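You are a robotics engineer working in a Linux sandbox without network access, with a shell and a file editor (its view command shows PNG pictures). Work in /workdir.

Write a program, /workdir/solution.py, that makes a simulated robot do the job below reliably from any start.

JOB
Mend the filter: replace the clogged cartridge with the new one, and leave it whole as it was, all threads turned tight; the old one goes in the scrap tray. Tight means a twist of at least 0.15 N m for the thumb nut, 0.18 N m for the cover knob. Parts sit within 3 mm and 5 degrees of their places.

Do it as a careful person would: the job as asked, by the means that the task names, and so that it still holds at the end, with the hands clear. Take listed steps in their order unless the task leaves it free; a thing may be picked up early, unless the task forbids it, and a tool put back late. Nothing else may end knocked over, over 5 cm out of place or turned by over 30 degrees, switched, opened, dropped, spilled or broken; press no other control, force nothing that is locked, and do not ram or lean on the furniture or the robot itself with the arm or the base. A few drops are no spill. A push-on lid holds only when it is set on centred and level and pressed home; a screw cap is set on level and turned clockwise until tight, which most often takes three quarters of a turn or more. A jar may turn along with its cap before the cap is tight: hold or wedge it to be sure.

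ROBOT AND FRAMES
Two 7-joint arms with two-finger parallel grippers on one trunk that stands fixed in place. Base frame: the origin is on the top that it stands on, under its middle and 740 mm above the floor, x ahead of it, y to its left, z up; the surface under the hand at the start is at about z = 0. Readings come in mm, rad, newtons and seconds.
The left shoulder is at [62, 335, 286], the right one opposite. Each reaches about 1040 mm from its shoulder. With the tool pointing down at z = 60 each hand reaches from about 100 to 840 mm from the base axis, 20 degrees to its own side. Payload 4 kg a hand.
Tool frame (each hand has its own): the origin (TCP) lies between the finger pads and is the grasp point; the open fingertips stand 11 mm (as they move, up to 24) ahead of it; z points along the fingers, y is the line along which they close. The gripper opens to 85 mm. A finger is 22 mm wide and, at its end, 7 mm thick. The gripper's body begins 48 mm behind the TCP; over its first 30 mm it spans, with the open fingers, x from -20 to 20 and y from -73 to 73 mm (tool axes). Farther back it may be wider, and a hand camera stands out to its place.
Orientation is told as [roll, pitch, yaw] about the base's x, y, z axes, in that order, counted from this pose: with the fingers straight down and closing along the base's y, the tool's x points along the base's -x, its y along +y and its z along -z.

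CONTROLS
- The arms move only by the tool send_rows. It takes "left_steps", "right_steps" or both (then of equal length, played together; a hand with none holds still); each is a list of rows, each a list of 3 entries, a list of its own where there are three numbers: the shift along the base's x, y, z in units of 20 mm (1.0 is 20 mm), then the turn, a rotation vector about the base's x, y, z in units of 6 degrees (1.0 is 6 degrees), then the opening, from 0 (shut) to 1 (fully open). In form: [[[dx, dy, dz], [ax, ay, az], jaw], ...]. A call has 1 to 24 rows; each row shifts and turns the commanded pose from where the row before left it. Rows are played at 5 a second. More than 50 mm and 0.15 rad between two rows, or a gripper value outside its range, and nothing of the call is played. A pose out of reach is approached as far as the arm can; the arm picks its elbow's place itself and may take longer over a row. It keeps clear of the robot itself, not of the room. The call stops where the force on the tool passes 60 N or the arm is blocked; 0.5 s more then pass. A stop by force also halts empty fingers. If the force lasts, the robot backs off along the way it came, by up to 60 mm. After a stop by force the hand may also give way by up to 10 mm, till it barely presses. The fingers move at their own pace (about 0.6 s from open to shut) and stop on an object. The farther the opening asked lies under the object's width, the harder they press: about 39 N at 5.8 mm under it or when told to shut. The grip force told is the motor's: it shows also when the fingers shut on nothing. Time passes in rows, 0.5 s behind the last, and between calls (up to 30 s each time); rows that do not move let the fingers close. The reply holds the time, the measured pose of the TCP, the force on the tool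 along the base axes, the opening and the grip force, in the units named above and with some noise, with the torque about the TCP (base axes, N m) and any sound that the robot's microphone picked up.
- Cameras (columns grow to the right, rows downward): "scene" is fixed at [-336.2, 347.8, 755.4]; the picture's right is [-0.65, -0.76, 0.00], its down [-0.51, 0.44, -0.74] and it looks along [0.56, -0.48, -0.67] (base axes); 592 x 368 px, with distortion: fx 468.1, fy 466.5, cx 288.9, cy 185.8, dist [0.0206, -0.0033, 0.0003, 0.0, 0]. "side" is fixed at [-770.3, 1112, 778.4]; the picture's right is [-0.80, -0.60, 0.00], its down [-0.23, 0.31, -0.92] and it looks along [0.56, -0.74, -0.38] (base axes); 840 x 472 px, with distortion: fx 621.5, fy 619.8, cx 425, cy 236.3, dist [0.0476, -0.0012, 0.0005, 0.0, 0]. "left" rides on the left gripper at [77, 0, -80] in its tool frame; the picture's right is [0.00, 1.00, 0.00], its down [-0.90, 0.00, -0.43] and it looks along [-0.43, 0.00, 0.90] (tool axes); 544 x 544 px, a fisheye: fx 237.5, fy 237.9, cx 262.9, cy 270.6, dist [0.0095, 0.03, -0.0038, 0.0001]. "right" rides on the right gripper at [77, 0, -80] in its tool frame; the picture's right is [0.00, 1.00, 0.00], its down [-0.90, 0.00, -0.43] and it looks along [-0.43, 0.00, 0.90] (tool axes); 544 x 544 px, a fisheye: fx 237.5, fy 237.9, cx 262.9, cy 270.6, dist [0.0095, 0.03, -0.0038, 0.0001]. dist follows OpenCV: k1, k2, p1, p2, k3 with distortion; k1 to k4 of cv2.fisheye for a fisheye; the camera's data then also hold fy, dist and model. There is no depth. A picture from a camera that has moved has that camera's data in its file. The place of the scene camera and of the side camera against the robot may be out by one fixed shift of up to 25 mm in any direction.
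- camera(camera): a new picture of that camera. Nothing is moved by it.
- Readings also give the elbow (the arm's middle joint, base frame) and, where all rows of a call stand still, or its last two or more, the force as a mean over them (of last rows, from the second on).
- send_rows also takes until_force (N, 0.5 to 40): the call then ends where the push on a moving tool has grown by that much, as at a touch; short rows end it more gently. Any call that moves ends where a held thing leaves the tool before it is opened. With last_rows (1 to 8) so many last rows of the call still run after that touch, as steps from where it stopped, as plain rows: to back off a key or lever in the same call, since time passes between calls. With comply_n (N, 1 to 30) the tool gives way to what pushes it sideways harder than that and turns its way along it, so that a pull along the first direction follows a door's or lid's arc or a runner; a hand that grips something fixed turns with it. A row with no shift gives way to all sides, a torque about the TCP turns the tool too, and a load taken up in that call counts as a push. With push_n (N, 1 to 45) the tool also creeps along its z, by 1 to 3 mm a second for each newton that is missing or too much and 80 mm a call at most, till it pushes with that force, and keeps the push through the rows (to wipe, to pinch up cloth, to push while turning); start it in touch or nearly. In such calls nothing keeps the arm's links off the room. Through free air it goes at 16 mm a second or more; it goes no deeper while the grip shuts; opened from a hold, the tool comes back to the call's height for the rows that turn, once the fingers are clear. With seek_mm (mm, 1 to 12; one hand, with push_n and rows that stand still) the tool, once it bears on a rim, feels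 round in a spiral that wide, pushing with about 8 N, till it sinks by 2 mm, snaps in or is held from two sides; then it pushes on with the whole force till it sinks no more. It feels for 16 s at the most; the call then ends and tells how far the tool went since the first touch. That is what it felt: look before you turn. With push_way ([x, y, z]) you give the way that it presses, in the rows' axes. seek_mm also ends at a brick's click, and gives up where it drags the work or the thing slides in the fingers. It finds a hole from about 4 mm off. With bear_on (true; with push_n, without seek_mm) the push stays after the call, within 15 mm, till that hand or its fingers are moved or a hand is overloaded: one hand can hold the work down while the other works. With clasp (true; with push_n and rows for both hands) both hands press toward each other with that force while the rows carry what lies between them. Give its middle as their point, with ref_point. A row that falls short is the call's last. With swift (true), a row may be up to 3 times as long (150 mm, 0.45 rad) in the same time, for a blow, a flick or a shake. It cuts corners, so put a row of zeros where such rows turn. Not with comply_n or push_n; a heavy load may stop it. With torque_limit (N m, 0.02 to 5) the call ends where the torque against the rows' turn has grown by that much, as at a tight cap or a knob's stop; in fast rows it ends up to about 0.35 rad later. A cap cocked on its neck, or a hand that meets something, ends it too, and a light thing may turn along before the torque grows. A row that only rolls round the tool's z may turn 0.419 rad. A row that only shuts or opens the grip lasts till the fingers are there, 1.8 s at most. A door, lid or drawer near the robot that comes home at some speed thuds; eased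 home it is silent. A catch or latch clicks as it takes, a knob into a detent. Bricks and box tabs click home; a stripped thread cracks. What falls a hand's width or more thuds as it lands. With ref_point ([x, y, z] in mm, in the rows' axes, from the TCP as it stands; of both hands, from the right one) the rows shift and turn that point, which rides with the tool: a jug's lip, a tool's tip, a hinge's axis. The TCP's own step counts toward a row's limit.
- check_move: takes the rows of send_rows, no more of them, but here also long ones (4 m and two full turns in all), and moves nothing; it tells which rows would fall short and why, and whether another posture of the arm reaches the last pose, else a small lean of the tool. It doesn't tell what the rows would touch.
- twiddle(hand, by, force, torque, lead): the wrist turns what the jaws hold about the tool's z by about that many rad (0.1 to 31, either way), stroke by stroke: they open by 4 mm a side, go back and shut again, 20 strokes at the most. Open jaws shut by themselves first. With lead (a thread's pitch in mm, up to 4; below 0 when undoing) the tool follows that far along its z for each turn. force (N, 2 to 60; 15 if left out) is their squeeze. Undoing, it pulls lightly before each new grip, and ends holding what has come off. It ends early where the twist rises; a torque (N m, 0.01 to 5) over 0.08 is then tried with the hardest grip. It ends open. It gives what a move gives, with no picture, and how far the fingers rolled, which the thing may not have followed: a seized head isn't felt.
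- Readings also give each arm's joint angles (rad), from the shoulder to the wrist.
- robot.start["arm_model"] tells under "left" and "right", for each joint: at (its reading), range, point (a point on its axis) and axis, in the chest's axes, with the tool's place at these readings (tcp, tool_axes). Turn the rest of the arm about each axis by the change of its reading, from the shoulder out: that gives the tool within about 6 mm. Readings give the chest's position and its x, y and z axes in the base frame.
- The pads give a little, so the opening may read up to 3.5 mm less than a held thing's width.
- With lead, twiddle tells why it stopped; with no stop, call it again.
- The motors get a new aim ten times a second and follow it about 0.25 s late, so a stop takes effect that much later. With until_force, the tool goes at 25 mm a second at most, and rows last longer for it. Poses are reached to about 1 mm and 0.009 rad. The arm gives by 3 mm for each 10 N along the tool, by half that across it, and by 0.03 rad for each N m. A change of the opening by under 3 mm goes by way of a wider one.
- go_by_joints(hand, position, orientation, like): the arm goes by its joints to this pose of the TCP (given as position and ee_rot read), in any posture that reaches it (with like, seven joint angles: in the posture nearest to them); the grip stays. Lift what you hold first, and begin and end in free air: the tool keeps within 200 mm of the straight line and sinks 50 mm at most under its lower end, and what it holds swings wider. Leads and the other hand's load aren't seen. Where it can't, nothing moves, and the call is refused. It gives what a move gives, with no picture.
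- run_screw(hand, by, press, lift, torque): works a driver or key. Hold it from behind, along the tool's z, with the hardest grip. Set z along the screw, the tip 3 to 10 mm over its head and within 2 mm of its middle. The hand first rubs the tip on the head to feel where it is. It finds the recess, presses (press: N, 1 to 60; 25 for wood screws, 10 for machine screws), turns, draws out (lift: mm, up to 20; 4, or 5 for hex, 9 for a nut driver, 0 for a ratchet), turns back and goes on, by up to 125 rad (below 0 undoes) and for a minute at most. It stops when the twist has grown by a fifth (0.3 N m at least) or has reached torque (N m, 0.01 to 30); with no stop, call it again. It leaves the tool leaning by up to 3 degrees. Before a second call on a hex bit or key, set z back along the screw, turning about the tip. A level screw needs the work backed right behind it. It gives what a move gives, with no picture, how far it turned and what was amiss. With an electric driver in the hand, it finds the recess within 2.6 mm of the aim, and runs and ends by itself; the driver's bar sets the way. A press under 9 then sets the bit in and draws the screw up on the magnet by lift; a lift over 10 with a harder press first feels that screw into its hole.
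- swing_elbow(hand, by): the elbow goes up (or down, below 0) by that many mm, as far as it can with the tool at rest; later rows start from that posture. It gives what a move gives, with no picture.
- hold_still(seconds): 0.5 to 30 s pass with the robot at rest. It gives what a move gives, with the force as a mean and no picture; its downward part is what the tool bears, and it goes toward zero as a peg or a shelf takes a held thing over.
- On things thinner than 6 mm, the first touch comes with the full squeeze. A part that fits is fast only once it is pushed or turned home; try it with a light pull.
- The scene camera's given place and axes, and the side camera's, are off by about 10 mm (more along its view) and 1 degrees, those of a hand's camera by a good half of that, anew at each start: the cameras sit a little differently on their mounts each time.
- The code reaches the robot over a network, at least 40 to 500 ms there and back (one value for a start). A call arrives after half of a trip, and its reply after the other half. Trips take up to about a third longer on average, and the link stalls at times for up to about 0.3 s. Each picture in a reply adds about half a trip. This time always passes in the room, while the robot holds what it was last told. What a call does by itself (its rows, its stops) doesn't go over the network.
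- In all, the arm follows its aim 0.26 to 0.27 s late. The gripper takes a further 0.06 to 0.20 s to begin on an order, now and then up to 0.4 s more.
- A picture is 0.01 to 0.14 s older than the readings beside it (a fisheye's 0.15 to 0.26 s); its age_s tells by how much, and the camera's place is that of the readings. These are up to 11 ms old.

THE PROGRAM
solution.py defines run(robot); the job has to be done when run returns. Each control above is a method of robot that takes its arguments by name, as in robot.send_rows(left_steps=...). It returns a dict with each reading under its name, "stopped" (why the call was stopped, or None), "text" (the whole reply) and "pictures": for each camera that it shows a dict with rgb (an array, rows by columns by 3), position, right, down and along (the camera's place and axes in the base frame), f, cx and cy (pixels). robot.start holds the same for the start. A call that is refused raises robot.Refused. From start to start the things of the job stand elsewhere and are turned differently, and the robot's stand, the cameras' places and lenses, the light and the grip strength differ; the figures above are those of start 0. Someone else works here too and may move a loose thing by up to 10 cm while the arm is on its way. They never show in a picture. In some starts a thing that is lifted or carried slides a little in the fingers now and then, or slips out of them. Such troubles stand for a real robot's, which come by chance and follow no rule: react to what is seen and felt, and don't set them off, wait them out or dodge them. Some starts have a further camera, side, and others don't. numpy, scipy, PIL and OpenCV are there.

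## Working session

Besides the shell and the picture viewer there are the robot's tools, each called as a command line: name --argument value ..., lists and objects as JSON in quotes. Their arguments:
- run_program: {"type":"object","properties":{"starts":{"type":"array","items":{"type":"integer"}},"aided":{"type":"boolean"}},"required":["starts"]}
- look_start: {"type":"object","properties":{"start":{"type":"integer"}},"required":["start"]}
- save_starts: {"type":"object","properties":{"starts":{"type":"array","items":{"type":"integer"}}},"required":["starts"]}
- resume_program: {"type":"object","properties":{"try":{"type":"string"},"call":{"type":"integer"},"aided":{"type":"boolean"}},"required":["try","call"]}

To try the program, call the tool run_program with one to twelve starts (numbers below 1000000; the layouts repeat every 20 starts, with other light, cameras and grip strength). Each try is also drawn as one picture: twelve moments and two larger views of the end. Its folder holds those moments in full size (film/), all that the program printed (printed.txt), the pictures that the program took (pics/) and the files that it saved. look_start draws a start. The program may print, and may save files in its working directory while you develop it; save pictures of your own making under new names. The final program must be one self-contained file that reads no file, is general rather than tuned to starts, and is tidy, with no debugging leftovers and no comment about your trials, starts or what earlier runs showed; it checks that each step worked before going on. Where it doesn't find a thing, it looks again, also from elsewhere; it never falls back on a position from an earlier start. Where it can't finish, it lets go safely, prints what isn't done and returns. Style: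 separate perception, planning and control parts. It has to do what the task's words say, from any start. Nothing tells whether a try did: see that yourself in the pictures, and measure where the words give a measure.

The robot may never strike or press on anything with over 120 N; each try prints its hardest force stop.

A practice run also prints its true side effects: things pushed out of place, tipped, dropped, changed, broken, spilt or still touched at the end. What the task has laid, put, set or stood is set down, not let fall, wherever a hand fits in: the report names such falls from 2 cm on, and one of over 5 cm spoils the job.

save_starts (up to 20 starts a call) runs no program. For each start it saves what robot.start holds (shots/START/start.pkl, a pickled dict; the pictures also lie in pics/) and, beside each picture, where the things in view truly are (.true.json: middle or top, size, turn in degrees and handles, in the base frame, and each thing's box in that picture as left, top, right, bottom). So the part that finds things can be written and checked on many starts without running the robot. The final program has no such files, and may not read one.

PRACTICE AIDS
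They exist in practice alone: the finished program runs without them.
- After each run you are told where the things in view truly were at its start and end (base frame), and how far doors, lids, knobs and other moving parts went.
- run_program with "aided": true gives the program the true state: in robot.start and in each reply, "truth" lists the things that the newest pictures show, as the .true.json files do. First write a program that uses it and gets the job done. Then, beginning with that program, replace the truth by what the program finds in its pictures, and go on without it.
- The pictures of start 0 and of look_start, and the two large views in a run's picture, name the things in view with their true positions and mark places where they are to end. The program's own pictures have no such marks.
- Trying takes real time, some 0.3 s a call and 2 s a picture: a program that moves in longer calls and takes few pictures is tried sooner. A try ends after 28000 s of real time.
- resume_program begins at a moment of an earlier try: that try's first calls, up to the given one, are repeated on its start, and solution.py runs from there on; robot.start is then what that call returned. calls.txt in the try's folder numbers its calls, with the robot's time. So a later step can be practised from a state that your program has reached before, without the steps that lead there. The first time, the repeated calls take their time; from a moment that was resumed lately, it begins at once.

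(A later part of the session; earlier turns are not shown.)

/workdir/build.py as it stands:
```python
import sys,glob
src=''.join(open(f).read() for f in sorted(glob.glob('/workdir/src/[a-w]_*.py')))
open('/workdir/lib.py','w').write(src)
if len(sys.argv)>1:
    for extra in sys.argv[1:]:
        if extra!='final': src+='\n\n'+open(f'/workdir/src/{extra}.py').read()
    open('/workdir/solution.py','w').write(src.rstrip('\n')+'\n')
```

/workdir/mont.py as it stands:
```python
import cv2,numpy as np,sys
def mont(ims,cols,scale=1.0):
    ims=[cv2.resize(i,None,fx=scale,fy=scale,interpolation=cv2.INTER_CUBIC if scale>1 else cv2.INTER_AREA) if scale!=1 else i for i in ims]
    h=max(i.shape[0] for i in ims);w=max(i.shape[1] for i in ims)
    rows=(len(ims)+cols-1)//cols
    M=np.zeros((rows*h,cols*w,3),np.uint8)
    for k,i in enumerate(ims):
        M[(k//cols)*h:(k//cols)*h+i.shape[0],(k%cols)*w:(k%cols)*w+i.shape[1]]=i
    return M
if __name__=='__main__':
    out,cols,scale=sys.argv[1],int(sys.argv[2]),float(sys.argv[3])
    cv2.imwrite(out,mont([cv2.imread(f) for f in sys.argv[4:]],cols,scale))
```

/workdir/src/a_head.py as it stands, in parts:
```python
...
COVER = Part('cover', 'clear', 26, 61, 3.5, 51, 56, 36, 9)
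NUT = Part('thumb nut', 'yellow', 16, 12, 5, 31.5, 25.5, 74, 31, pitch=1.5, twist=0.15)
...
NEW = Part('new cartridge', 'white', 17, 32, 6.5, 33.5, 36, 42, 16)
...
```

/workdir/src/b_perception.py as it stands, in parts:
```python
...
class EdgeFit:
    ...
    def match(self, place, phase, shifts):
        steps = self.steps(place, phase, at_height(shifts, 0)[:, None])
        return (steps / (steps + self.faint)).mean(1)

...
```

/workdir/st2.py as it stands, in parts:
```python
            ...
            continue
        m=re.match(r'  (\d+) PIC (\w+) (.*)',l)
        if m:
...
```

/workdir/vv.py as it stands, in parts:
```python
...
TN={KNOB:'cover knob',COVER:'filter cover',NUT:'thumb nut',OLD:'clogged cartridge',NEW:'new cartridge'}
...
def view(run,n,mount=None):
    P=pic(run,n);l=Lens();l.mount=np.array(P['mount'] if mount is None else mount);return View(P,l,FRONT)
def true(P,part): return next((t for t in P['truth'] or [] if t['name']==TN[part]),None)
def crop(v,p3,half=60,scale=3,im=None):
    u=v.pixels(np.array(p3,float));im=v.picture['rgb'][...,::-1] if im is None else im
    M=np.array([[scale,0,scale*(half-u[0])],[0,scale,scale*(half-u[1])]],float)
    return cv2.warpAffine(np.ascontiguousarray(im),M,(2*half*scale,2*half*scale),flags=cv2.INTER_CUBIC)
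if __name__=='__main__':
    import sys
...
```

```bash
cd /workdir && python3 lv.py 023_start64 385 560 a | grep -E "fit cover|VIEWS|PIC|put_down|STOP23" | cut -c1-170 | head -60; python3 lv.py 023_start64 575 604 a | cut -c1-170
```

```text
# put_down right {'tilt': -0.65}
397 PIC right W150,138,16/t180 C233,55,26/t90 N232,-16,6/y136 K65,134,15/t90/y60 O297,240,58 T391,473,4/y-127
fit cover foot 0.0 at 213.6,57.9 d 13.6,-10.1 e 0.37 c 1.00 UNSURE err -19.4,2.9 tf -3
fit cover foot 0.0 at 202.7,92.5 d 10.7,8.5 e 0.34 c 1.00 UNSURE err -30.3,37.5 tf -3
fit cover foot 0.0 at 293.1,-27.7 d -10.9,4.3 e 0.67 c 0.58  err 60.1,-82.7 tf -3
# VIEWS inverted cover heading 2.782857709751907
400 PIC right W150,138,16/t180 C233,55,26/t90 N232,-16,6/y136 K65,134,15/t90/y60 O297,240,58 T391,473,4/y-127
fit cover foot 0.0 at 288.6,-18.5 d -4.5,9.1 ph 60 e 0.21 c 0.00 UNSURE err 55.6,-73.5 tf -3
fit cover foot 0.0 at 239.3,55.6 d -0.7,3.6 ph 60 e 0.43 c 1.00  err 6.3,0.6 tf -3
403 PIC right W150,138,16/t180 C233,55,26/t90 N232,-16,6/y136 K65,134,15/t90/y60 O297,240,58 T391,473,4/y-127
407 PIC right W150,138,16/t180 C233,55,26/t90 N232,-16,6/y136 K65,134,15/t90/y60 O297,240,58 T391,473,4/y-127
414 PIC left W150,138,16/t180 C233,55,26/t90 N232,-16,6/y136 K65,134,15/t90/y60 O297,240,58 T391,473,4/y-127
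# VIEWS upright NUT heading -1.1075838584503943
417 PIC left W150,138,16/t180 C233,55,26/t90 N232,-16,6/y136 K65,134,15/t90/y60 O297,240,58 T391,473,4/y-127
420 PIC left W150,138,16/t180 C233,55,26/t90 N232,-16,6/y136 K65,134,15/t90/y60 O297,240,58 T391,473,4/y-127
424 PIC left W150,138,16/t180 C233,55,26/t90 N232,-16,6/y136 K65,134,15/t90/y60 O297,240,58 T391,473,4/y-127
427 PIC left W150,138,16/t180 C233,55,26/t90 N232,-16,6/y136 K65,134,15/t90/y60 O297,240,58 T391,473,4/y-127
# put_down left {'tilt': -0.65}
442 PIC left W150,138,16/t180 C233,55,26/t90 N535,331,16/t90/y-146 K65,134,15/t90/y60 O297,240,58 T391,473,4/y-127
# VIEWS lying NUT heading -0.9870742524323994
445 PIC left W150,138,16/t180 C233,55,26/t90 N535,331,16/t90/y-146 K65,134,15/t90/y60 O297,240,58 T391,473,4/y-127
448 PIC left W150,138,16/t180 C233,55,26/t90 N535,331,16/t90/y-146 K65,134,15/t90/y60 O297,240,58 T391,473,4/y-127
fit cover foot 0.0 at 231.5,41.7 d -1.5,-13.3 ph 60 e 0.37 c 0.02 UNSURE err -1.5,-13.3 tf -3
fit cover foot 0.0 at 319.8,165.1 d 11.8,13.1 e 0.35 c 0.54 UNSURE err 86.8,110.1 tf -3
fit cover foot 0.0 at 270.6,96.5 d -5.4,-11.5 e 0.39 c 1.00 UNSURE err 37.6,41.5 tf -3
fit cover foot 0.0 at 209.2,-74.9 d 13.2,9.1 e 0.48 c 0.49 UNSURE err -23.8,-129.9 tf -3
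452 PIC left W150,138,16/t180 C233,55,26/t90 N535,331,16/t90/y-146 K65,134,15/t90/y60 O297,240,58 T391,473,4/y-127
# put_down left {'tilt': -0.65}
465 PIC left W150,138,16/t180 C233,55,26/t90 N533,333,6/t180/y-84 K65,134,15/t90/y60 O297,240,58 T391,473,4/y-127
# VIEWS inverted NUT heading -0.9870742524323994
469 PIC left W150,138,16/t180 C233,55,26/t90 N533,333,6/t180/y-84 K65,134,15/t90/y60 O297,240,58 T391,473,4/y-127
472 PIC left W150,138,16/t180 C233,55,26/t90 N533,333,6/t180/y-84 K65,134,15/t90/y60 O297,240,58 T391,473,4/y-127
fit cover foot 0.0 at 230.5,41.2 d -2.5,-13.8 e 0.38 c 0.02 UNSURE err -2.5,-13.8 tf -3
fit cover foot 0.0 at 317.2,158.3 d 13.2,6.3 e 0.35 c 0.81 UNSURE err 84.2,103.3 tf -3
fit cover foot 0.0 at 269.6,95.8 d -6.4,-12.2 e 0.40 c 1.00 UNSURE err 36.6,40.8 tf -3
fit cover foot 0.0 at 173.4,-72.0 d -18.6,12.0 e 0.54 c 0.55  err -59.6,-127.0 tf -3
476 PIC left W150,138,16/t180 C233,55,26/t90 N533,333,6/t180/y-84 K65,134,15/t90/y60 O297,240,58 T391,473,4/y-127
480 PIC left W150,138,16/t180 C233,55,26/t90 N533,333,6/t180/y-84 K65,134,15/t90/y60 O297,240,58 T391,473,4/y-127
485 PIC left W150,138,16/t180 C233,55,26/t90 N533,333,6/t180/y-84 K65,134,15/t90/y60 O297,240,58 T391,473,4/y-127
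fit cover foot 0.0 at 184.0,-87.1 d 10.6,-15.1 ph 60 e 0.22 c 0.00 UNSURE err -49.0,-142.1 tf -3
fit cover foot 0.0 at 150.6,40.3 d -5.4,8.3 e 0.38 c 0.59 UNSURE err -82.4,-14.7 tf -3
fit cover foot 0.0 at 106.8,82.5 d -1.2,10.5 e 0.40 c 0.56 UNSURE err -126.2,27.5 tf -3
fit cover foot 0.0 at 104.2,8.3 d -15.8,12.3 e 0.36 c 0.47 UNSURE err -128.8,-46.7 tf -3
493 PIC left W150,138,16/t180 C233,55,26/t90 N533,333,6/t180/y-84 K65,134,15/t90/y60 O392,472,71 T391,473,4/y-127
498 PIC left W150,138,16/t180 C233,55,26/t90 N533,333,6/t180/y-84 K65,134,15/t90/y60 O389,474,20 T391,473,4/y-127
504 PIC right W150,138,16/t180 C233,55,26/t90 N533,333,6/t180/y-84 K65,134,15/t90/y60 O389,474,20 T391,473,4/y-127
fit cover foot 0.0 at 182.1,-79.6 d 8.7,-7.6 ph 60 e 0.34 c 0.00 UNSURE err -50.9,-134.6 tf -3
fit cover foot 0.0 at 212.1,69.4 d -7.9,-10.6 e 0.41 c 0.70 UNSURE err -20.9,14.4 tf -3
507 PIC right W150,138,16/t180 C233,55,26/t90 N533,333,6/t180/y-84 K65,134,15/t90/y60 O389,474,20 T391,473,4/y-127
529 PIC left W297,240,58/t180 C233,55,26/t90 N533,333,6/t180/y-84 K65,134,15/t90/y60 O389,474,20 T391,473,4/y-127
532 PIC left W297,240,58/t180 C233,55,26/t90 N533,333,6/t180/y-84 K65,134,15/t90/y60 O389,474,20 T391,473,4/y-127
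# put_down left right 0.0
538 t974 L move<go 24 p 243.9,48.7,75.5 y2.157 F -0.5,-0.2,5.5 Tz 0.04 w 31.9 STOP23 force on
# put_down left
547 PIC left W297,240,58/t180 C220,47,26/t90 N408,315,6/t180/y-85 K65,134,15/t90/y60 O389,474,20 T391,473,4/y-127
550 PIC left W297,240,58/t180 C220,47,26/t90 N408,315,6/t180/y-85 K65,134,15/t90/y60 O389,474,20 T391,473,4/y-127
fit cover foot 0.0 at 186.1,-87.4 d 12.7,-15.4 ph 60 e 0.31 c 0.00 UNSURE err -33.9,-134.4 tf -11
fit cover foot 0.0 at 180.8,-136.3 d 8.8,-12.3 e 0.47 c 0.89  err -39.2,-183.3 tf -11
553 PIC left W297,240,58/t180 C220,47,26/t90 N408,315,6/t180/y-85 K65,134,15/t90/y60 O389,474,20 T391,473,4/y-127
# put_down left right 0.0
575 t1033 R move<go 3 p 198.2,88.0,92.8 y-1.887 F -0.1,0.2,-0.2 Tz -0.02 w 56.0  stops so far: 1, the hardest at 66 N
576 PIC right W297,240,58/t180 C215,39,26/t90 N196,87,6/t180/y-142 K65,134,15/t90/y60 O389,474,20 T391,473,4/y-127
fit NUT foot 0.0 at 197.1,88.6 d -0.5,0.2 e 0.81 c 1.00  err 1.1,1.6 tf 0
577 t1034 R move<close_on 1 p 197.3,88.9,68.2 y-1.887 F 0.1,-0.5,0.1 Tz -0.01 w 56.0  stops so far: 1, the hardest at 66 N
578 t1038 R feel<close_on 13 uf=4.0 p 196.2,88.4,25.5 y-1.887 F 0.0,0.4,-0.3 Tz 0.03 w 56.0  stops so far: 1, the hardest at 66 N
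579 t1039 R set_jaws<grip 1 p 196.4,88.4,25.7 y-1.887 F 0.1,0.0,0.0 Tz 0.0 w 31.9  stops so far: 1, the hardest at 66 N
580 t1040 R move<pick 1 p 197.1,87.3,45.6 y-1.887 F 0.1,0.4,0.1 Tz 0.0 w 31.9  stops so far: 1, the hardest at 66 N
# pick -> True
# fetch -> True
# screw_on NUT
# plan_strokes NUT None {'screwing_on': True}
582 t1044 R move<go 18 p 297.3,241.0,150.1 y0.131 F 0.1,0.1,0.0 Tz 0.02 w 31.9  stops so far: 1, the hardest at 66 N
# plan_strokes -> (np.float64(-0.9179612342005119), np.float64(3.2708289705858786))
# slide_on NUT 82.45
583 t1050 R feel<bears_over 24 uf=4 p 296.6,240.6,109.5 y0.131 F -0.1,-0.6,-0.7 Tz 0.02 w 31.9 STOP24 force on
584 t1057 R roll<screw_on 12 push_n=4 p 297.4,240.4,99.4 y2.219 F 0.4,-1.4,2.6 Tz 0.02 w 31.9  stops so far: 1, the hardest at 66 N
585 t1059 R feel<is_held_back 6 uf=6 p 296.9,239.8,105.1 y2.227 F 2.0,-0.9,-0.9 Tz 0.02 w 31.9  stops so far: 1, the hardest at 66 N
586 t1062 R feel<screw_on 13 uf=10 p 296.9,239.5,148.6 y2.227 F -0.7,-0.4,-0.4 Tz 0.04 w 31.9  stops so far: 1, the hardest at 66 N
587 t1068 R move<screw_on 24 p 297.0,239.7,148.5 y-0.704 F 0.7,0.1,0.2 Tz 0.01 w 31.9  stops so far: 1, the hardest at 66 N
588 t1070 R move<screw_on 8 p 296.6,239.4,148.1 y0.133 F -0.0,-0.1,-0.0 Tz 0.0 w 31.9  stops so far: 1, the hardest at 66 N
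# slide_on NUT 82.45
589 t1071 R true_up<slide_on 2 p 297.2,240.4,150.4 y0.133 F -0.3,0.2,-0.2 Tz 0.01 w 31.9  stops so far: 1, the hardest at 66 N
590 t1076 R feel<bears_over 24 uf=4 p 297.6,241.8,109.5 y0.133 F -0.3,0.1,1.0 Tz -0.01 w 31.9 STOP24 force on
591 t1084 R roll<screw_on 12 push_n=4 p 297.8,240.0,99.7 y2.226 F 0.5,-2.6,4.1 Tz 0.06 w 31.9  stops so far: 1, the hardest at 66 N
592 t1086 R feel<is_held_back 6 uf=6 p 297.9,240.3,103.0 y2.222 F -0.4,-2.2,-0.7 Tz 0.01 w 31.9  stops so far: 1, the hardest at 66 N
593 t1089 R feel<screw_on 12 uf=10 p 297.7,241.1,147.8 y2.224 F 0.8,-0.4,-0.3 Tz 0.01 w 31.9  stops so far: 1, the hardest at 66 N
594 t1094 R move<screw_on 24 p 296.7,241.5,148.3 y-0.707 F -0.9,-0.3,-0.1 Tz -0.01 w 31.9  stops so far: 1, the hardest at 66 N
595 t1096 R move<screw_on 8 p 296.9,241.0,148.0 y0.129 F -0.1,-0.6,-0.5 Tz 0.01 w 31.9  stops so far: 1, the hardest at 66 N
# slide_on NUT 82.45
596 t1098 R true_up<slide_on 2 p 297.2,241.2,149.1 y0.129 F -0.5,-0.1,-0.5 Tz 0.03 w 31.9  stops so far: 1, the hardest at 66 N
597 t1103 R feel<bears_over 24 uf=4 p 297.6,240.6,109.5 y0.129 F -0.1,-1.0,1.4 Tz 0.04 w 31.9 STOP24 force on
598 t1110 R roll<screw_on 12 push_n=4 p 297.7,240.5,99.7 y2.220 F -0.8,-1.7,3.1 Tz -0.01 w 31.9  stops so far: 1, the hardest at 66 N
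599 t1112 R feel<is_held_back 6 uf=6 p 297.3,240.5,103.2 y2.226 F 1.3,-2.7,-0.4 Tz -0.03 w 31.9  stops so far: 1, the hardest at 66 N
600 t1115 R feel<screw_on 12 uf=10 p 297.6,242.7,148.3 y2.227 F 0.3,0.7,-0.5 Tz 0.02 w 31.9  stops so far: 1, the hardest at 66 N
601 t1120 R move<screw_on 24 p 297.0,240.6,148.2 y-0.703 F -0.2,-0.2,-0.5 Tz -0.01 w 31.9  stops so far: 1, the hardest at 66 N
602 t1123 R move<screw_on 8 p 297.6,241.8,148.3 y0.136 F -0.1,-0.0,0.3 Tz 0.01 w 31.9  stops so far: 1, the hardest at 66 N
# !!! TROUBLE the thread of the NUT does not catch
# recover
603 t1126 R feel<back_off 10 uf=10 p 297.1,240.4,181.3 y0.136 F 0.0,0.1,-0.1 Tz 0.02 w 31.9  stops so far: 1, the hardest at 66 N
# put_down right
```

```bash
cd /workdir
cat > t14.py <<'E'
import sys,re
from vv import *
def sets(run):
    """(part,tag,[pic numbers]) from VIEWS blocks"""
    out=[];cur=None
    for l in open(f'runs/{run}/log.txt'):
        m=re.match(r'# VIEWS (\w+) (.*) heading',l)
        if m:cur=[next(p for p in TN if p.name==m.group(2)),m.group(1),[]];out.append(cur)
        elif l.startswith(('# tumble','# scrap','# locate')):cur=None
        m=re.match(r'  (\d+) PIC',l)
        if m and cur and len(cur[2])<3:cur[2].append(int(m.group(1)))
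    return out
if __name__=='__main__':
    ims=[]
    for run in sys.argv[2:]:
      for part,tag,ns in sets(run):
        if part.name!=sys.argv[1]:continue
        for n in ns:
            v=view(run,n);t=true(v.picture,part)
            if not t:continue
            half=60 if part is COVER else 36
            im=crop(v,t['centre'],half,180//half*1);im=cv2.resize(im,(300,300));cv2.putText(im,'%s %d t%d'%(run[-2:],n,t['tilt']),(4,16),0,0.55,(0,255,255),1);ims.append(im)
    cv2.imwrite('v/a.png',mont(ims,6))
E
python3 t14.py "thumb nut" 023_start64 && cp v/a.png v/nut.png; python3 t14.py "cover knob" 023_start68 023_start70 && cp v/a.png v/knob.png
```

```text
(no output)
```

View /workdir/v/nut.png

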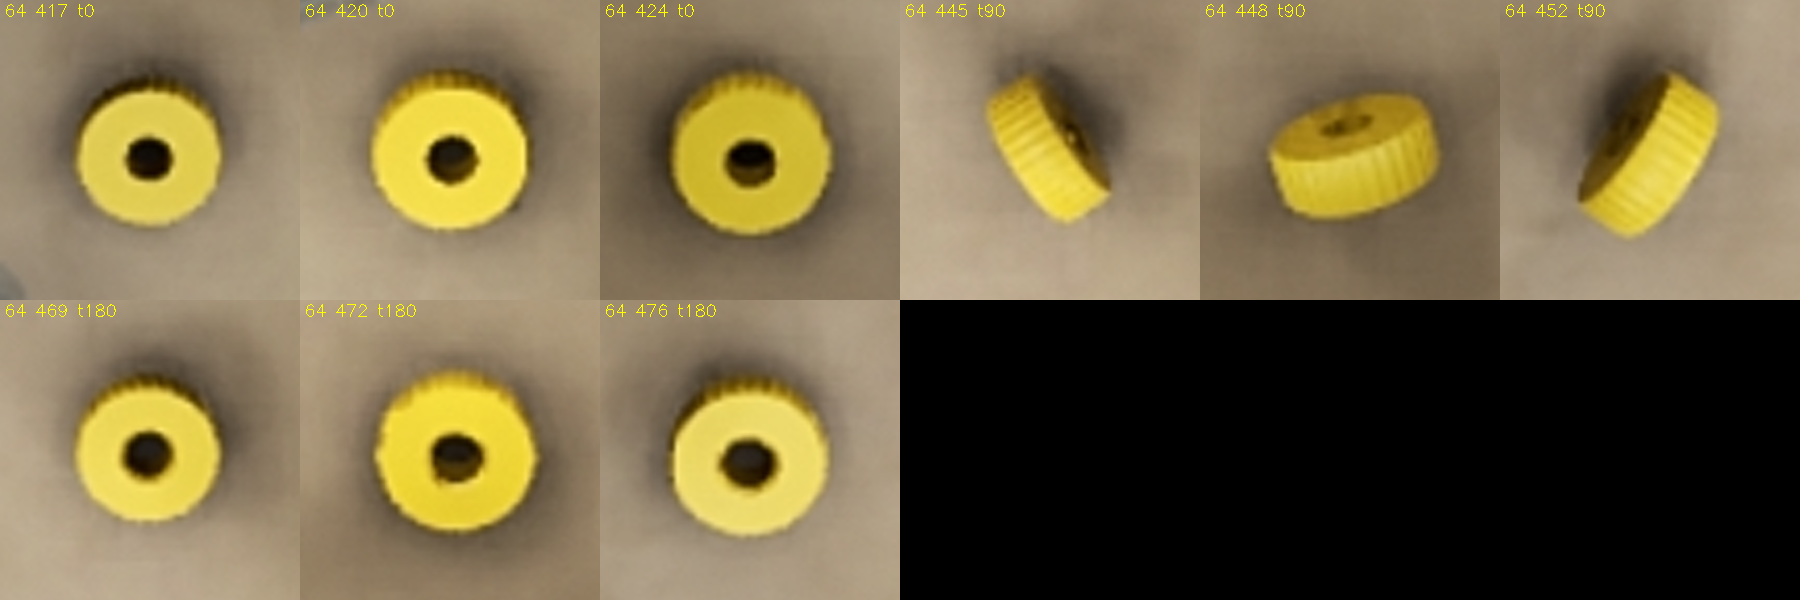

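View /workdir/v/knob.png

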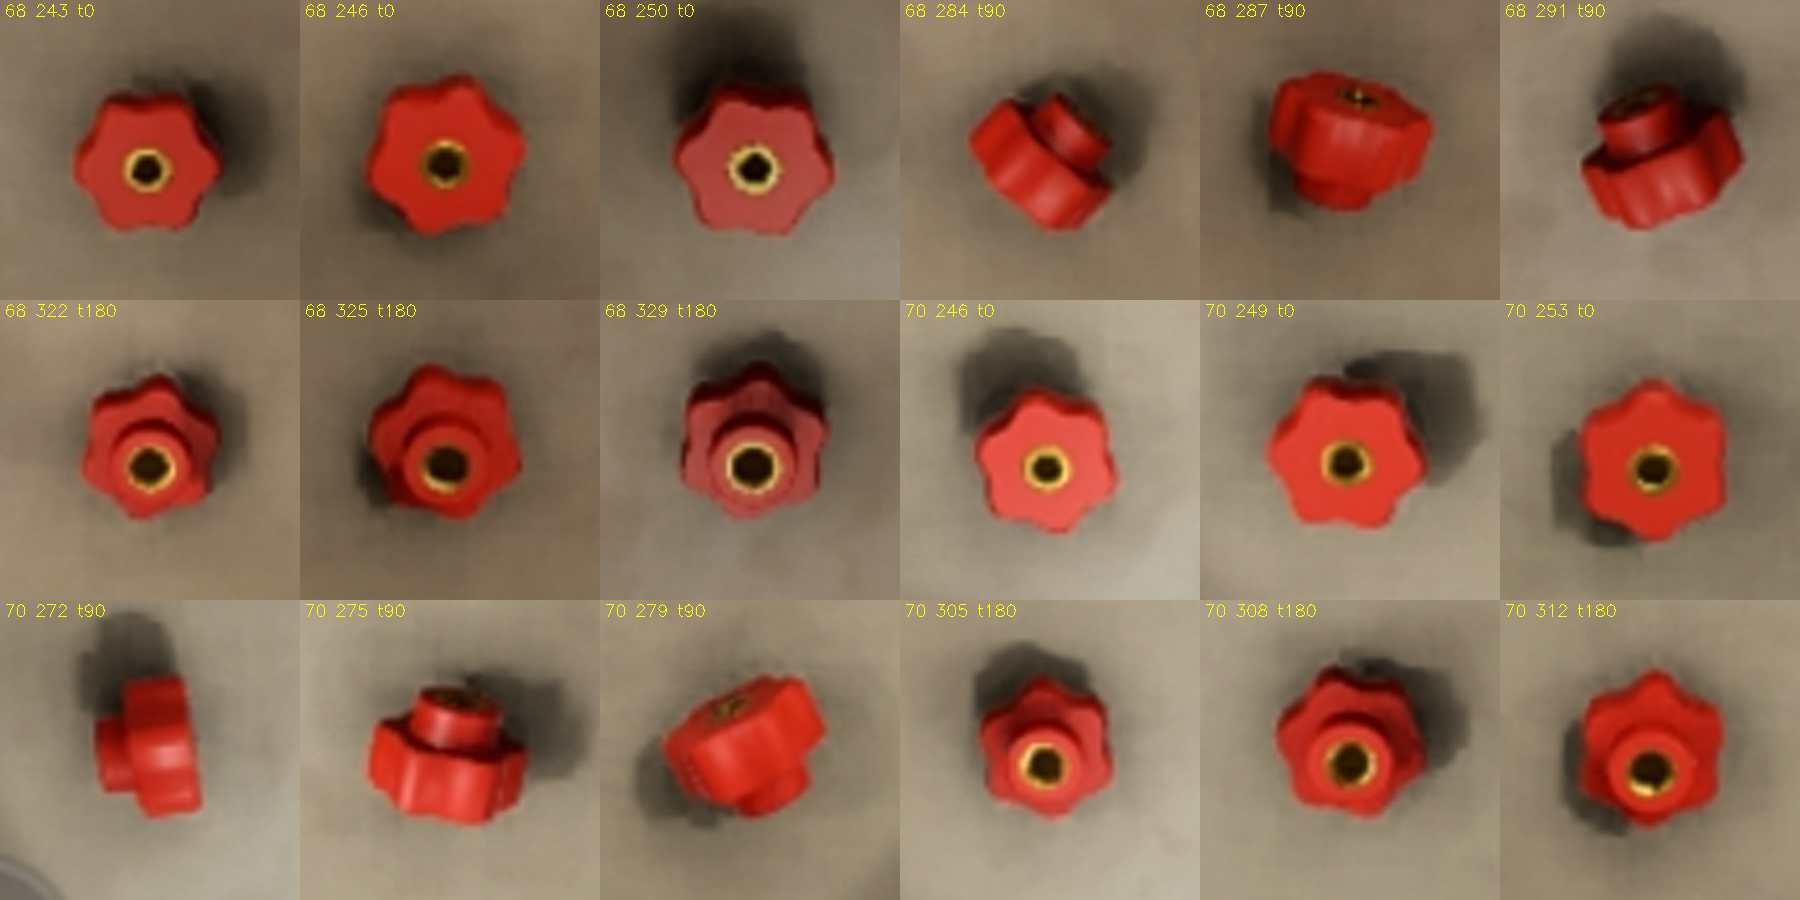

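```bash
cd /workdir && python3 t14.py "cover" 023_start68 023_start72 && cp v/a.png v/cover.png; python3 t14.py "new cartridge" 023_start64 023_start72 && cp v/a.png v/new.png
```

```text
(no output)
```

View /workdir/v/cover.png

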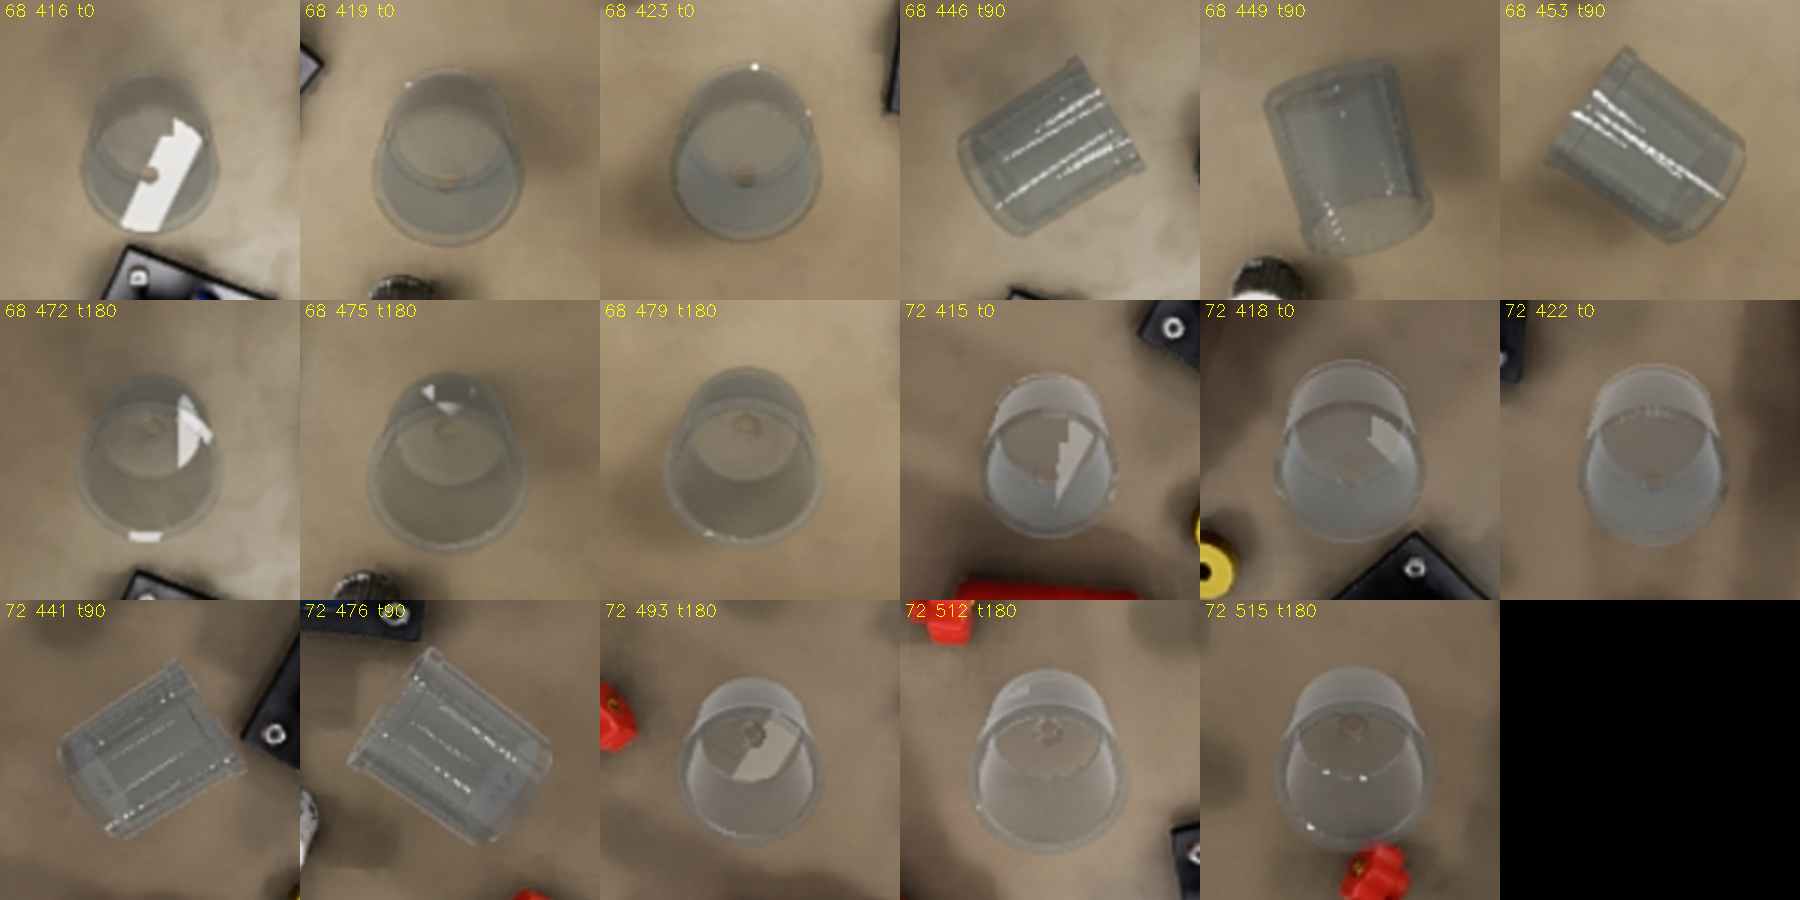

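View /workdir/v/new.png

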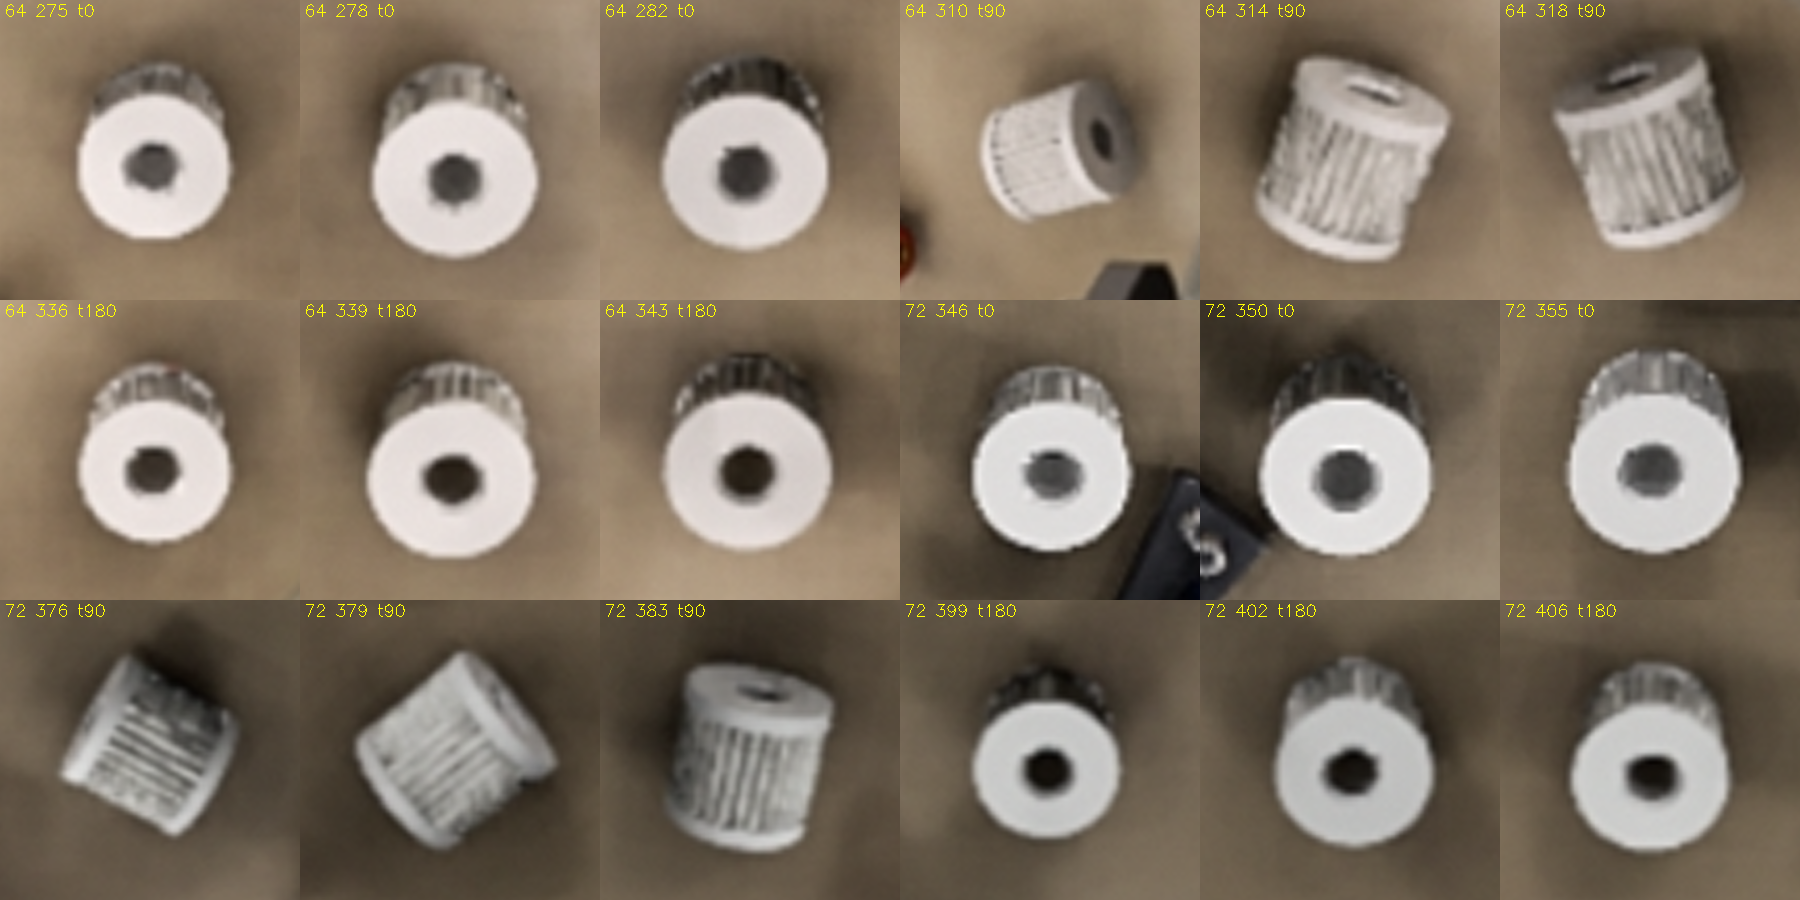

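```bash
cd /workdir
python3 build.py; cat > t15.py <<'E'
from t14 import *
ims=[]
for part in (NEW,COVER):
  for run in ['023_start64','023_start68','023_start70','023_start72']:
    for p,tag,ns in sets(run):
        if p is not part or tag=='inverted':continue
        for n in ns[:2] if tag=='upright' else ns:
            if tag=='upright' and n==ns[0]:continue
            v=view(run,n);t=true(v.picture,part)
            if not t:continue
            half=70 if part is COVER else 45
            m=np.dstack([v.colours['clear'],1-v.colours['plain'],v.colours['white']])*255*v.open[...,None]
            a=cv2.resize(crop(v,t['centre'],half,2),(110,110));b=cv2.resize(crop(v,t['centre'],half,2,m.astype(np.uint8)),(110,110))
            ims.append(np.vstack([a,b]))
cv2.imwrite('v/a.png',mont(ims,11))
E
python3 t15.py
```

```text
(no output)
```

View /workdir/v/a.png

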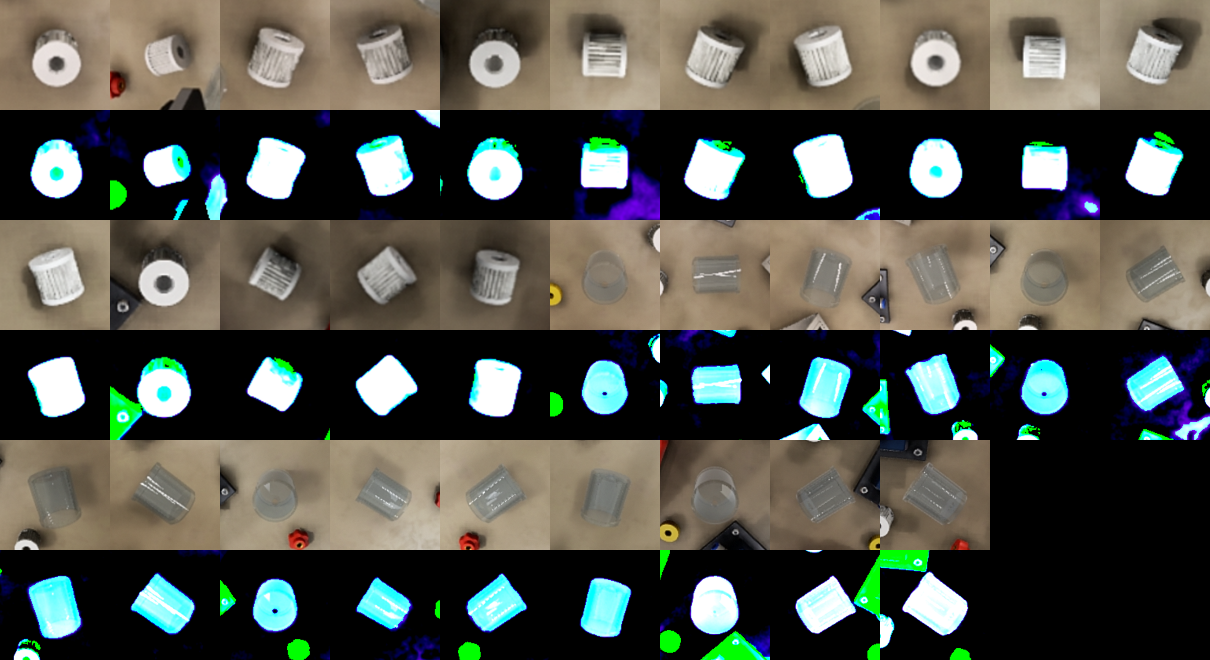

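```bash
cd /workdir && python3 lv.py 023_start68 572 582 aqr | cut -c1-200; echo; python3 lv.py 023_start70 468 476 aqr | cut -c1-200; echo;  python3 lv.py 023_start72 260 268 aqr | cut -c1-200; echo; python3 lv.py 023_start72 517 549 aqr | cut -c1-200 | awk '!/check NO/ || n++<3'
```

```text
572 check NO right hand would fall short: row 2, 3, 4, 5, 6, 7, 8, 9, 10, 11, 12, 13 (row 2: the arm would meet the other arm; short by 57.0 mm and 0.0 rad; another posture of the arm reache
573 check NO right hand would fall short: row 2, 3, 4, 5, 6, 7, 8, 9, 10, 11, 12, 13, 14 (row 2: the arm would meet the other arm; short by 57.0 mm and 0.0 rad; another posture of the arm re
574 check NO right hand would fall short: row 2, 3 (row 2: joint 6 at its end (1 is at the shoulder); short by 27.0 mm and 0.0 rad; another posture of the arm reaches the last pose)
575 check NO right hand would fall short: row 2, 3, 4, 5, 6, 7, 8, 9, 10, 11, 12, 13, 14 (row 2: the arm would meet the other arm; short by 57.0 mm and 0.0 rad; another posture of the arm re
576 check NO right hand would fall short: row 2 (row 2: joint 6 at its end (1 is at the shoulder); short by 27.0 mm and 0.0 rad; another posture of the arm reaches the last pose)
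578 t896 R move<go 2 p 285.9,129.7,136.5 r -0.005,0.995,2.037 F -0.2,0.1,0.9 Tz -0.01 w 85.3 q 1.4,1.3,0.1,0.6,0.5,2.0,-2.4,120,65,409
# !!! TROUBLE the right hand did not get where it was sent (out of reach)
# gave up the right hand did not get where it was sent (out of reach)
579 t897 R set_jaws<release 1 p 285.9,129.6,136.2 r -0.003,0.998,2.037 F -0.2,0.0,-0.5 Tz 0.0 w 85.3 q 1.4,1.3,0.1,0.6,0.5,2.0,-2.4,117,68,407
580 t900 R feel<back_off 13 uf=10 p 287.1,128.4,179.6 r -0.003,0.998,2.038 F 1.0,-0.9,-1.3 Tz 0.01 w 85.3 q 1.5,1.2,0.4,0.6,0.3,2.0,-2.3,87,68,426
# locate_tray right
581 check NO right hand would fall short: row 2, 3, 4, 5, 6, 7, 8, 9 (row 2: the arm would meet the other arm; short by 14.0 mm and 0.401 rad; another posture of the arm reaches the last pos
582 check NO right hand would fall short: row 2, 3, 4, 5, 6, 7, 8, 9, 10 (row 2: the arm would meet the other arm; short by 28.0 mm and 0.332 rad; another posture of the arm reaches the last

468 t894 R move<close_on 1 p 257.7,224.3,71.2 r 0.000,-0.345,-1.431 F 0.3,0.3,0.1 Tz -0.01 w 56.1 q 1.2,1.2,-0.3,0.7,0.4,1.6,0.3,202,26,452
469 t897 R feel<close_on 13 uf=4.0 p 259.6,208.5,27.4 r -0.002,-0.345,-1.431 F 0.5,-0.6,0.4 Tz 0.0 w 56.1 q 1.2,1.2,-0.3,0.9,0.4,1.5,0.3,210,28,449
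470 t899 R set_jaws<grip 1 p 259.6,208.6,27.8 r -0.002,-0.345,-1.431 F -0.1,0.3,0.1 Tz -0.03 w 30.8 q 1.2,1.2,-0.3,0.9,0.4,1.5,0.3,210,28,449
471 t900 R move<tumble 2 p 256.7,219.0,55.6 r -0.002,-0.345,-1.431 F 0.3,-1.2,-0.9 Tz 0.03 w 30.8 q 1.2,1.2,-0.3,0.8,0.4,1.6,0.3,205,30,449
# put_down right {'tilt': -0.65}
473 t908 R move<go 18 p 85.9,150.4,44.8 r 0.005,0.874,-2.999 F 0.3,0.3,-0.5 Tz 0.0 w 30.8 q 1.7,1.1,-0.5,1.7,1.3,1.4,-2.8,20,33,497
# !!! TROUBLE the right hand did not get where it was sent (out of reach)
# gave up the right hand did not get where it was sent (out of reach)
474 t913 R feel<back_off 24 uf=10 p 86.1,151.2,136.2 r 0.005,0.876,-2.999 F -0.1,-0.3,0.1 Tz 0.02 w 30.8 q 1.6,0.9,-0.7,1.7,1.2,1.6,-2.7,50,1,547
475 t916 R feel<back_off 12 uf=10 p 87.0,151.1,182.6 r 0.003,0.876,-2.999 F 0.1,-0.6,0.1 Tz -0.02 w 30.8 q 1.6,0.8,-0.7,1.6,1.2,1.6,-2.6,63,-18,568
# put_down right

260 check NO left hand would fall short: row 7 (row 7: the arm would meet the robot's body; short by 8.0 mm and 0.07 rad; another posture of the arm reaches the last pose)
261 check NO left hand would fall short: row 7 (row 7: the arm would meet the robot's body; short by 8.0 mm and 0.052 rad; another posture of the arm reaches the last pose)
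262 check NO left hand would fall short: row 9 (row 9: the arm would meet the robot's body; short by 12.0 mm and 0.122 rad; another posture of the arm reaches the last pose)
263 check NO left hand would fall short: row 7 (row 7: the arm would meet the robot's body; short by 25.0 mm and 0.087 rad; another posture of the arm reaches the last pose)
264 check NO left hand would fall short: row 5, 6, 7, 8, 9 (row 5: the arm would meet the other arm; short by 24.0 mm and 0.157 rad; another posture of the arm reaches the last pose)
266 t561 L move<go 24 p 76.5,-73.2,171.9 r 0.008,0.955,-2.554 F -0.1,0.5,-0.8 Tz 0.04 w 34.0 q 1.7,0.9,-0.3,1.3,0.7,1.8,-2.8,10,-5,536
# !!! TROUBLE the left hand did not get where it was sent (out of reach)
# gave up the left hand did not get where it was sent (out of reach)
267 t563 L feel<back_off 4 uf=10 p 75.7,-72.2,181.4 r 0.005,0.951,-2.555 F 0.1,0.0,-0.3 Tz -0.03 w 34.0 q 1.7,0.9,-0.4,1.3,0.7,1.8,-2.8,12,2,544
# put_down left
268 check NO left hand would fall short: row 3, 4, 5, 6, 7, 8 (row 3: the arm would meet the robot's body; short by 45.0 mm and 0.471 rad; another posture of the arm reaches the last pose)

517 t893 L move<go 14 p 151.5,-52.4,132.0 r 0.003,-0.005,1.805 F -0.3,-0.1,0.0 Tz 0.02 w 85.1 q 2.1,0.7,1.3,2.0,2.3,-1.1,-2.3,-85,84,595
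518 PIC left W323,-165,16/t180 C295,-67,31/t180 N152,-52,6/y57 K359,-41,15/t90/y69 O190,-170,58 T188,78,4/y-69
fit NUT foot 0.0 at 151.5,-52.0 d -0.3,-0.7 ph 60 e 0.84 c 1.00  err -0.5,0.0 tf 0
# VIEWS upright NUT heading -1.334671425567869
520 t896 L move<go 3 p 151.7,-52.3,141.6 r 0.004,-0.005,1.803 F 0.0,-0.0,0.2 Tz 0.02 w 85.1 q 2.2,0.7,1.3,2.0,2.3,-1.1,-2.3,-87,86,596
521 PIC left W323,-165,16/t180 C295,-67,31/t180 N152,-52,6/y57 K359,-41,15/t90/y69 O190,-170,58 T188,78,4/y-69
# TRUTH upright {'name': 'NUT', 'centre': [152.0, -52.0, 6.0], 'size': [32.0, 32.0, 12.0], 'yaw': 57.0, 'tilt': 0, 'foot_top_z': [0.0, 12.0]}
522 check NO left hand would fall short: row 4, 5, 6, 7 (row 4: the arm would meet the robot's body; short by 0.0 mm and 0.401 rad; another posture of the arm reaches the last pose)
523 check NO left hand would fall short: row 4, 5, 6, 7 (row 4: the arm would meet the robot's body; short by 0.0 mm and 0.419 rad; another posture of the arm reaches the last pose)
524 check NO left hand would fall short: row 4, 5, 6, 7 (row 4: the arm would meet the robot's body; short by 0.0 mm and 0.401 rad; another posture of the arm reaches the last pose)
539 t907 L move<go 8 p 152.5,-52.7,122.5 r 0.005,-0.006,2.574 F -0.2,-0.2,0.2 Tz 0.01 w 85.1 q 2.1,0.7,1.2,2.0,2.3,-1.1,-3.1,-84,77,590
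540 PIC left W323,-165,16/t180 C295,-67,31/t180 N152,-52,6/y57 K359,-41,15/t90/y69 O190,-170,58 T188,78,4/y-69
# TRUTH upright {'name': 'NUT', 'centre': [152.0, -52.0, 6.0], 'size': [32.0, 32.0, 12.0], 'yaw': 57.0, 'tilt': 0, 'foot_top_z': [0.0, 12.0]}
542 t913 L move<go 22 p 152.3,-52.8,122.7 r 0.005,-0.009,-0.128 F 0.0,-0.0,0.5 Tz 0.0 w 85.1 q 1.8,0.5,0.6,2.0,2.8,-0.8,-0.8,26,130,654
543 PIC left W323,-165,16/t180 C295,-67,31/t180 N152,-52,6/y57 K359,-41,15/t90/y69 O190,-170,58 T188,78,4/y-69
# TRUTH upright {'name': 'NUT', 'centre': [152.0, -52.0, 6.0], 'size': [32.0, 32.0, 12.0], 'yaw': 57.0, 'tilt': 0, 'foot_top_z': [0.0, 12.0]}
545 t919 L move<go 16 p 151.5,-53.2,132.0 r 0.011,-0.007,1.777 F -0.3,0.1,0.6 Tz 0.01 w 85.1 q 2.1,0.7,1.1,2.0,2.4,-1.0,-2.4,-57,95,615
546 PIC left W323,-165,16/t180 C295,-67,31/t180 N152,-52,6/y57 K359,-41,15/t90/y69 O190,-170,58 T188,78,4/y-69
fit NUT foot 0.0 at 151.5,-51.8 d -0.5,0.2 ph 60 e 0.84 c 1.00  err -0.5,0.2 tf 0
# tumble NUT Posture(centre=array([151.53, -51.81,   6.  ]), axis=array([ 0.,  0., -1.]))
548 t925 L move<go 15 p 267.9,254.7,429.6 r 0.009,-0.003,2.761 F -0.2,-0.1,0.9 Tz -0.01 w 85.1 q 2.2,0.4,2.5,1.7,2.9,-1.8,-2.5,-25,179,667
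549 go_by_joints REFUSED it found no way there; nothing moved
Traceback (most recent call last):
File "solution.py", line 1536, in run
_run(r)
~~~~^^^
File "solution.py", line 1569, in _run
try: crew.tumble(part, Posture(c, axis))
~~~~~~~~~~~^^^^^^^^^^^^^^^^^^^^^^^^
File "solution.py", line 1510, in wrap
r = f(self, *a, **k)
File "solution.py", line 1119, in tumble
self.use(hand)
~~~~~~~~^^^^^^
File "solution.py", line 921, in use
self.rest(self.helper if hand is self.worker else self.worker)
~~~~~~~~~^^^^^^^^^^^^^^^^^^^^^^^^^^^^^^^^^^^^^^^^^^^^^^^^^^^^^
File "solution.py", line 917, in rest
hand.reposture(goal)
~~~~~~~~~~~~~~^^^^^^
File "solution.py", line 858, in reposture
self.reply = self.robot.go_by_joints(
~~~~~~~~~~~~~~~~~~~~~~~^
hand=self.side, position=goal[:3].tolist(), like=[float(angle) for angle in like],
^^^^^^^^^^^^^^^^^^^^^^^^^^^^^^^^^^^^^^^^^^^^^^^^^^^^^^^^^^^^^^^^^^^^^^^^^^^^^^^^^^
orientation=(axes_of(goal) * POSE_ZERO.inv()).as_euler('xyz').tolist())
^^^^^^^^^^^^^^^^^^^^^^^^^^^^^^^^^^^^^^^^^^^^^^^^^^^^^^^^^^^^^^^^^^^^^^^
File "solution.py", line 1476, in call
try: r = getattr(s._r, name)(**k)
~~~~~~~~~~~~~~~~~~~^^^^^
return self._answer()
~~~~~~~~~~~~^^
Refused: it found no way there; nothing moved
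```

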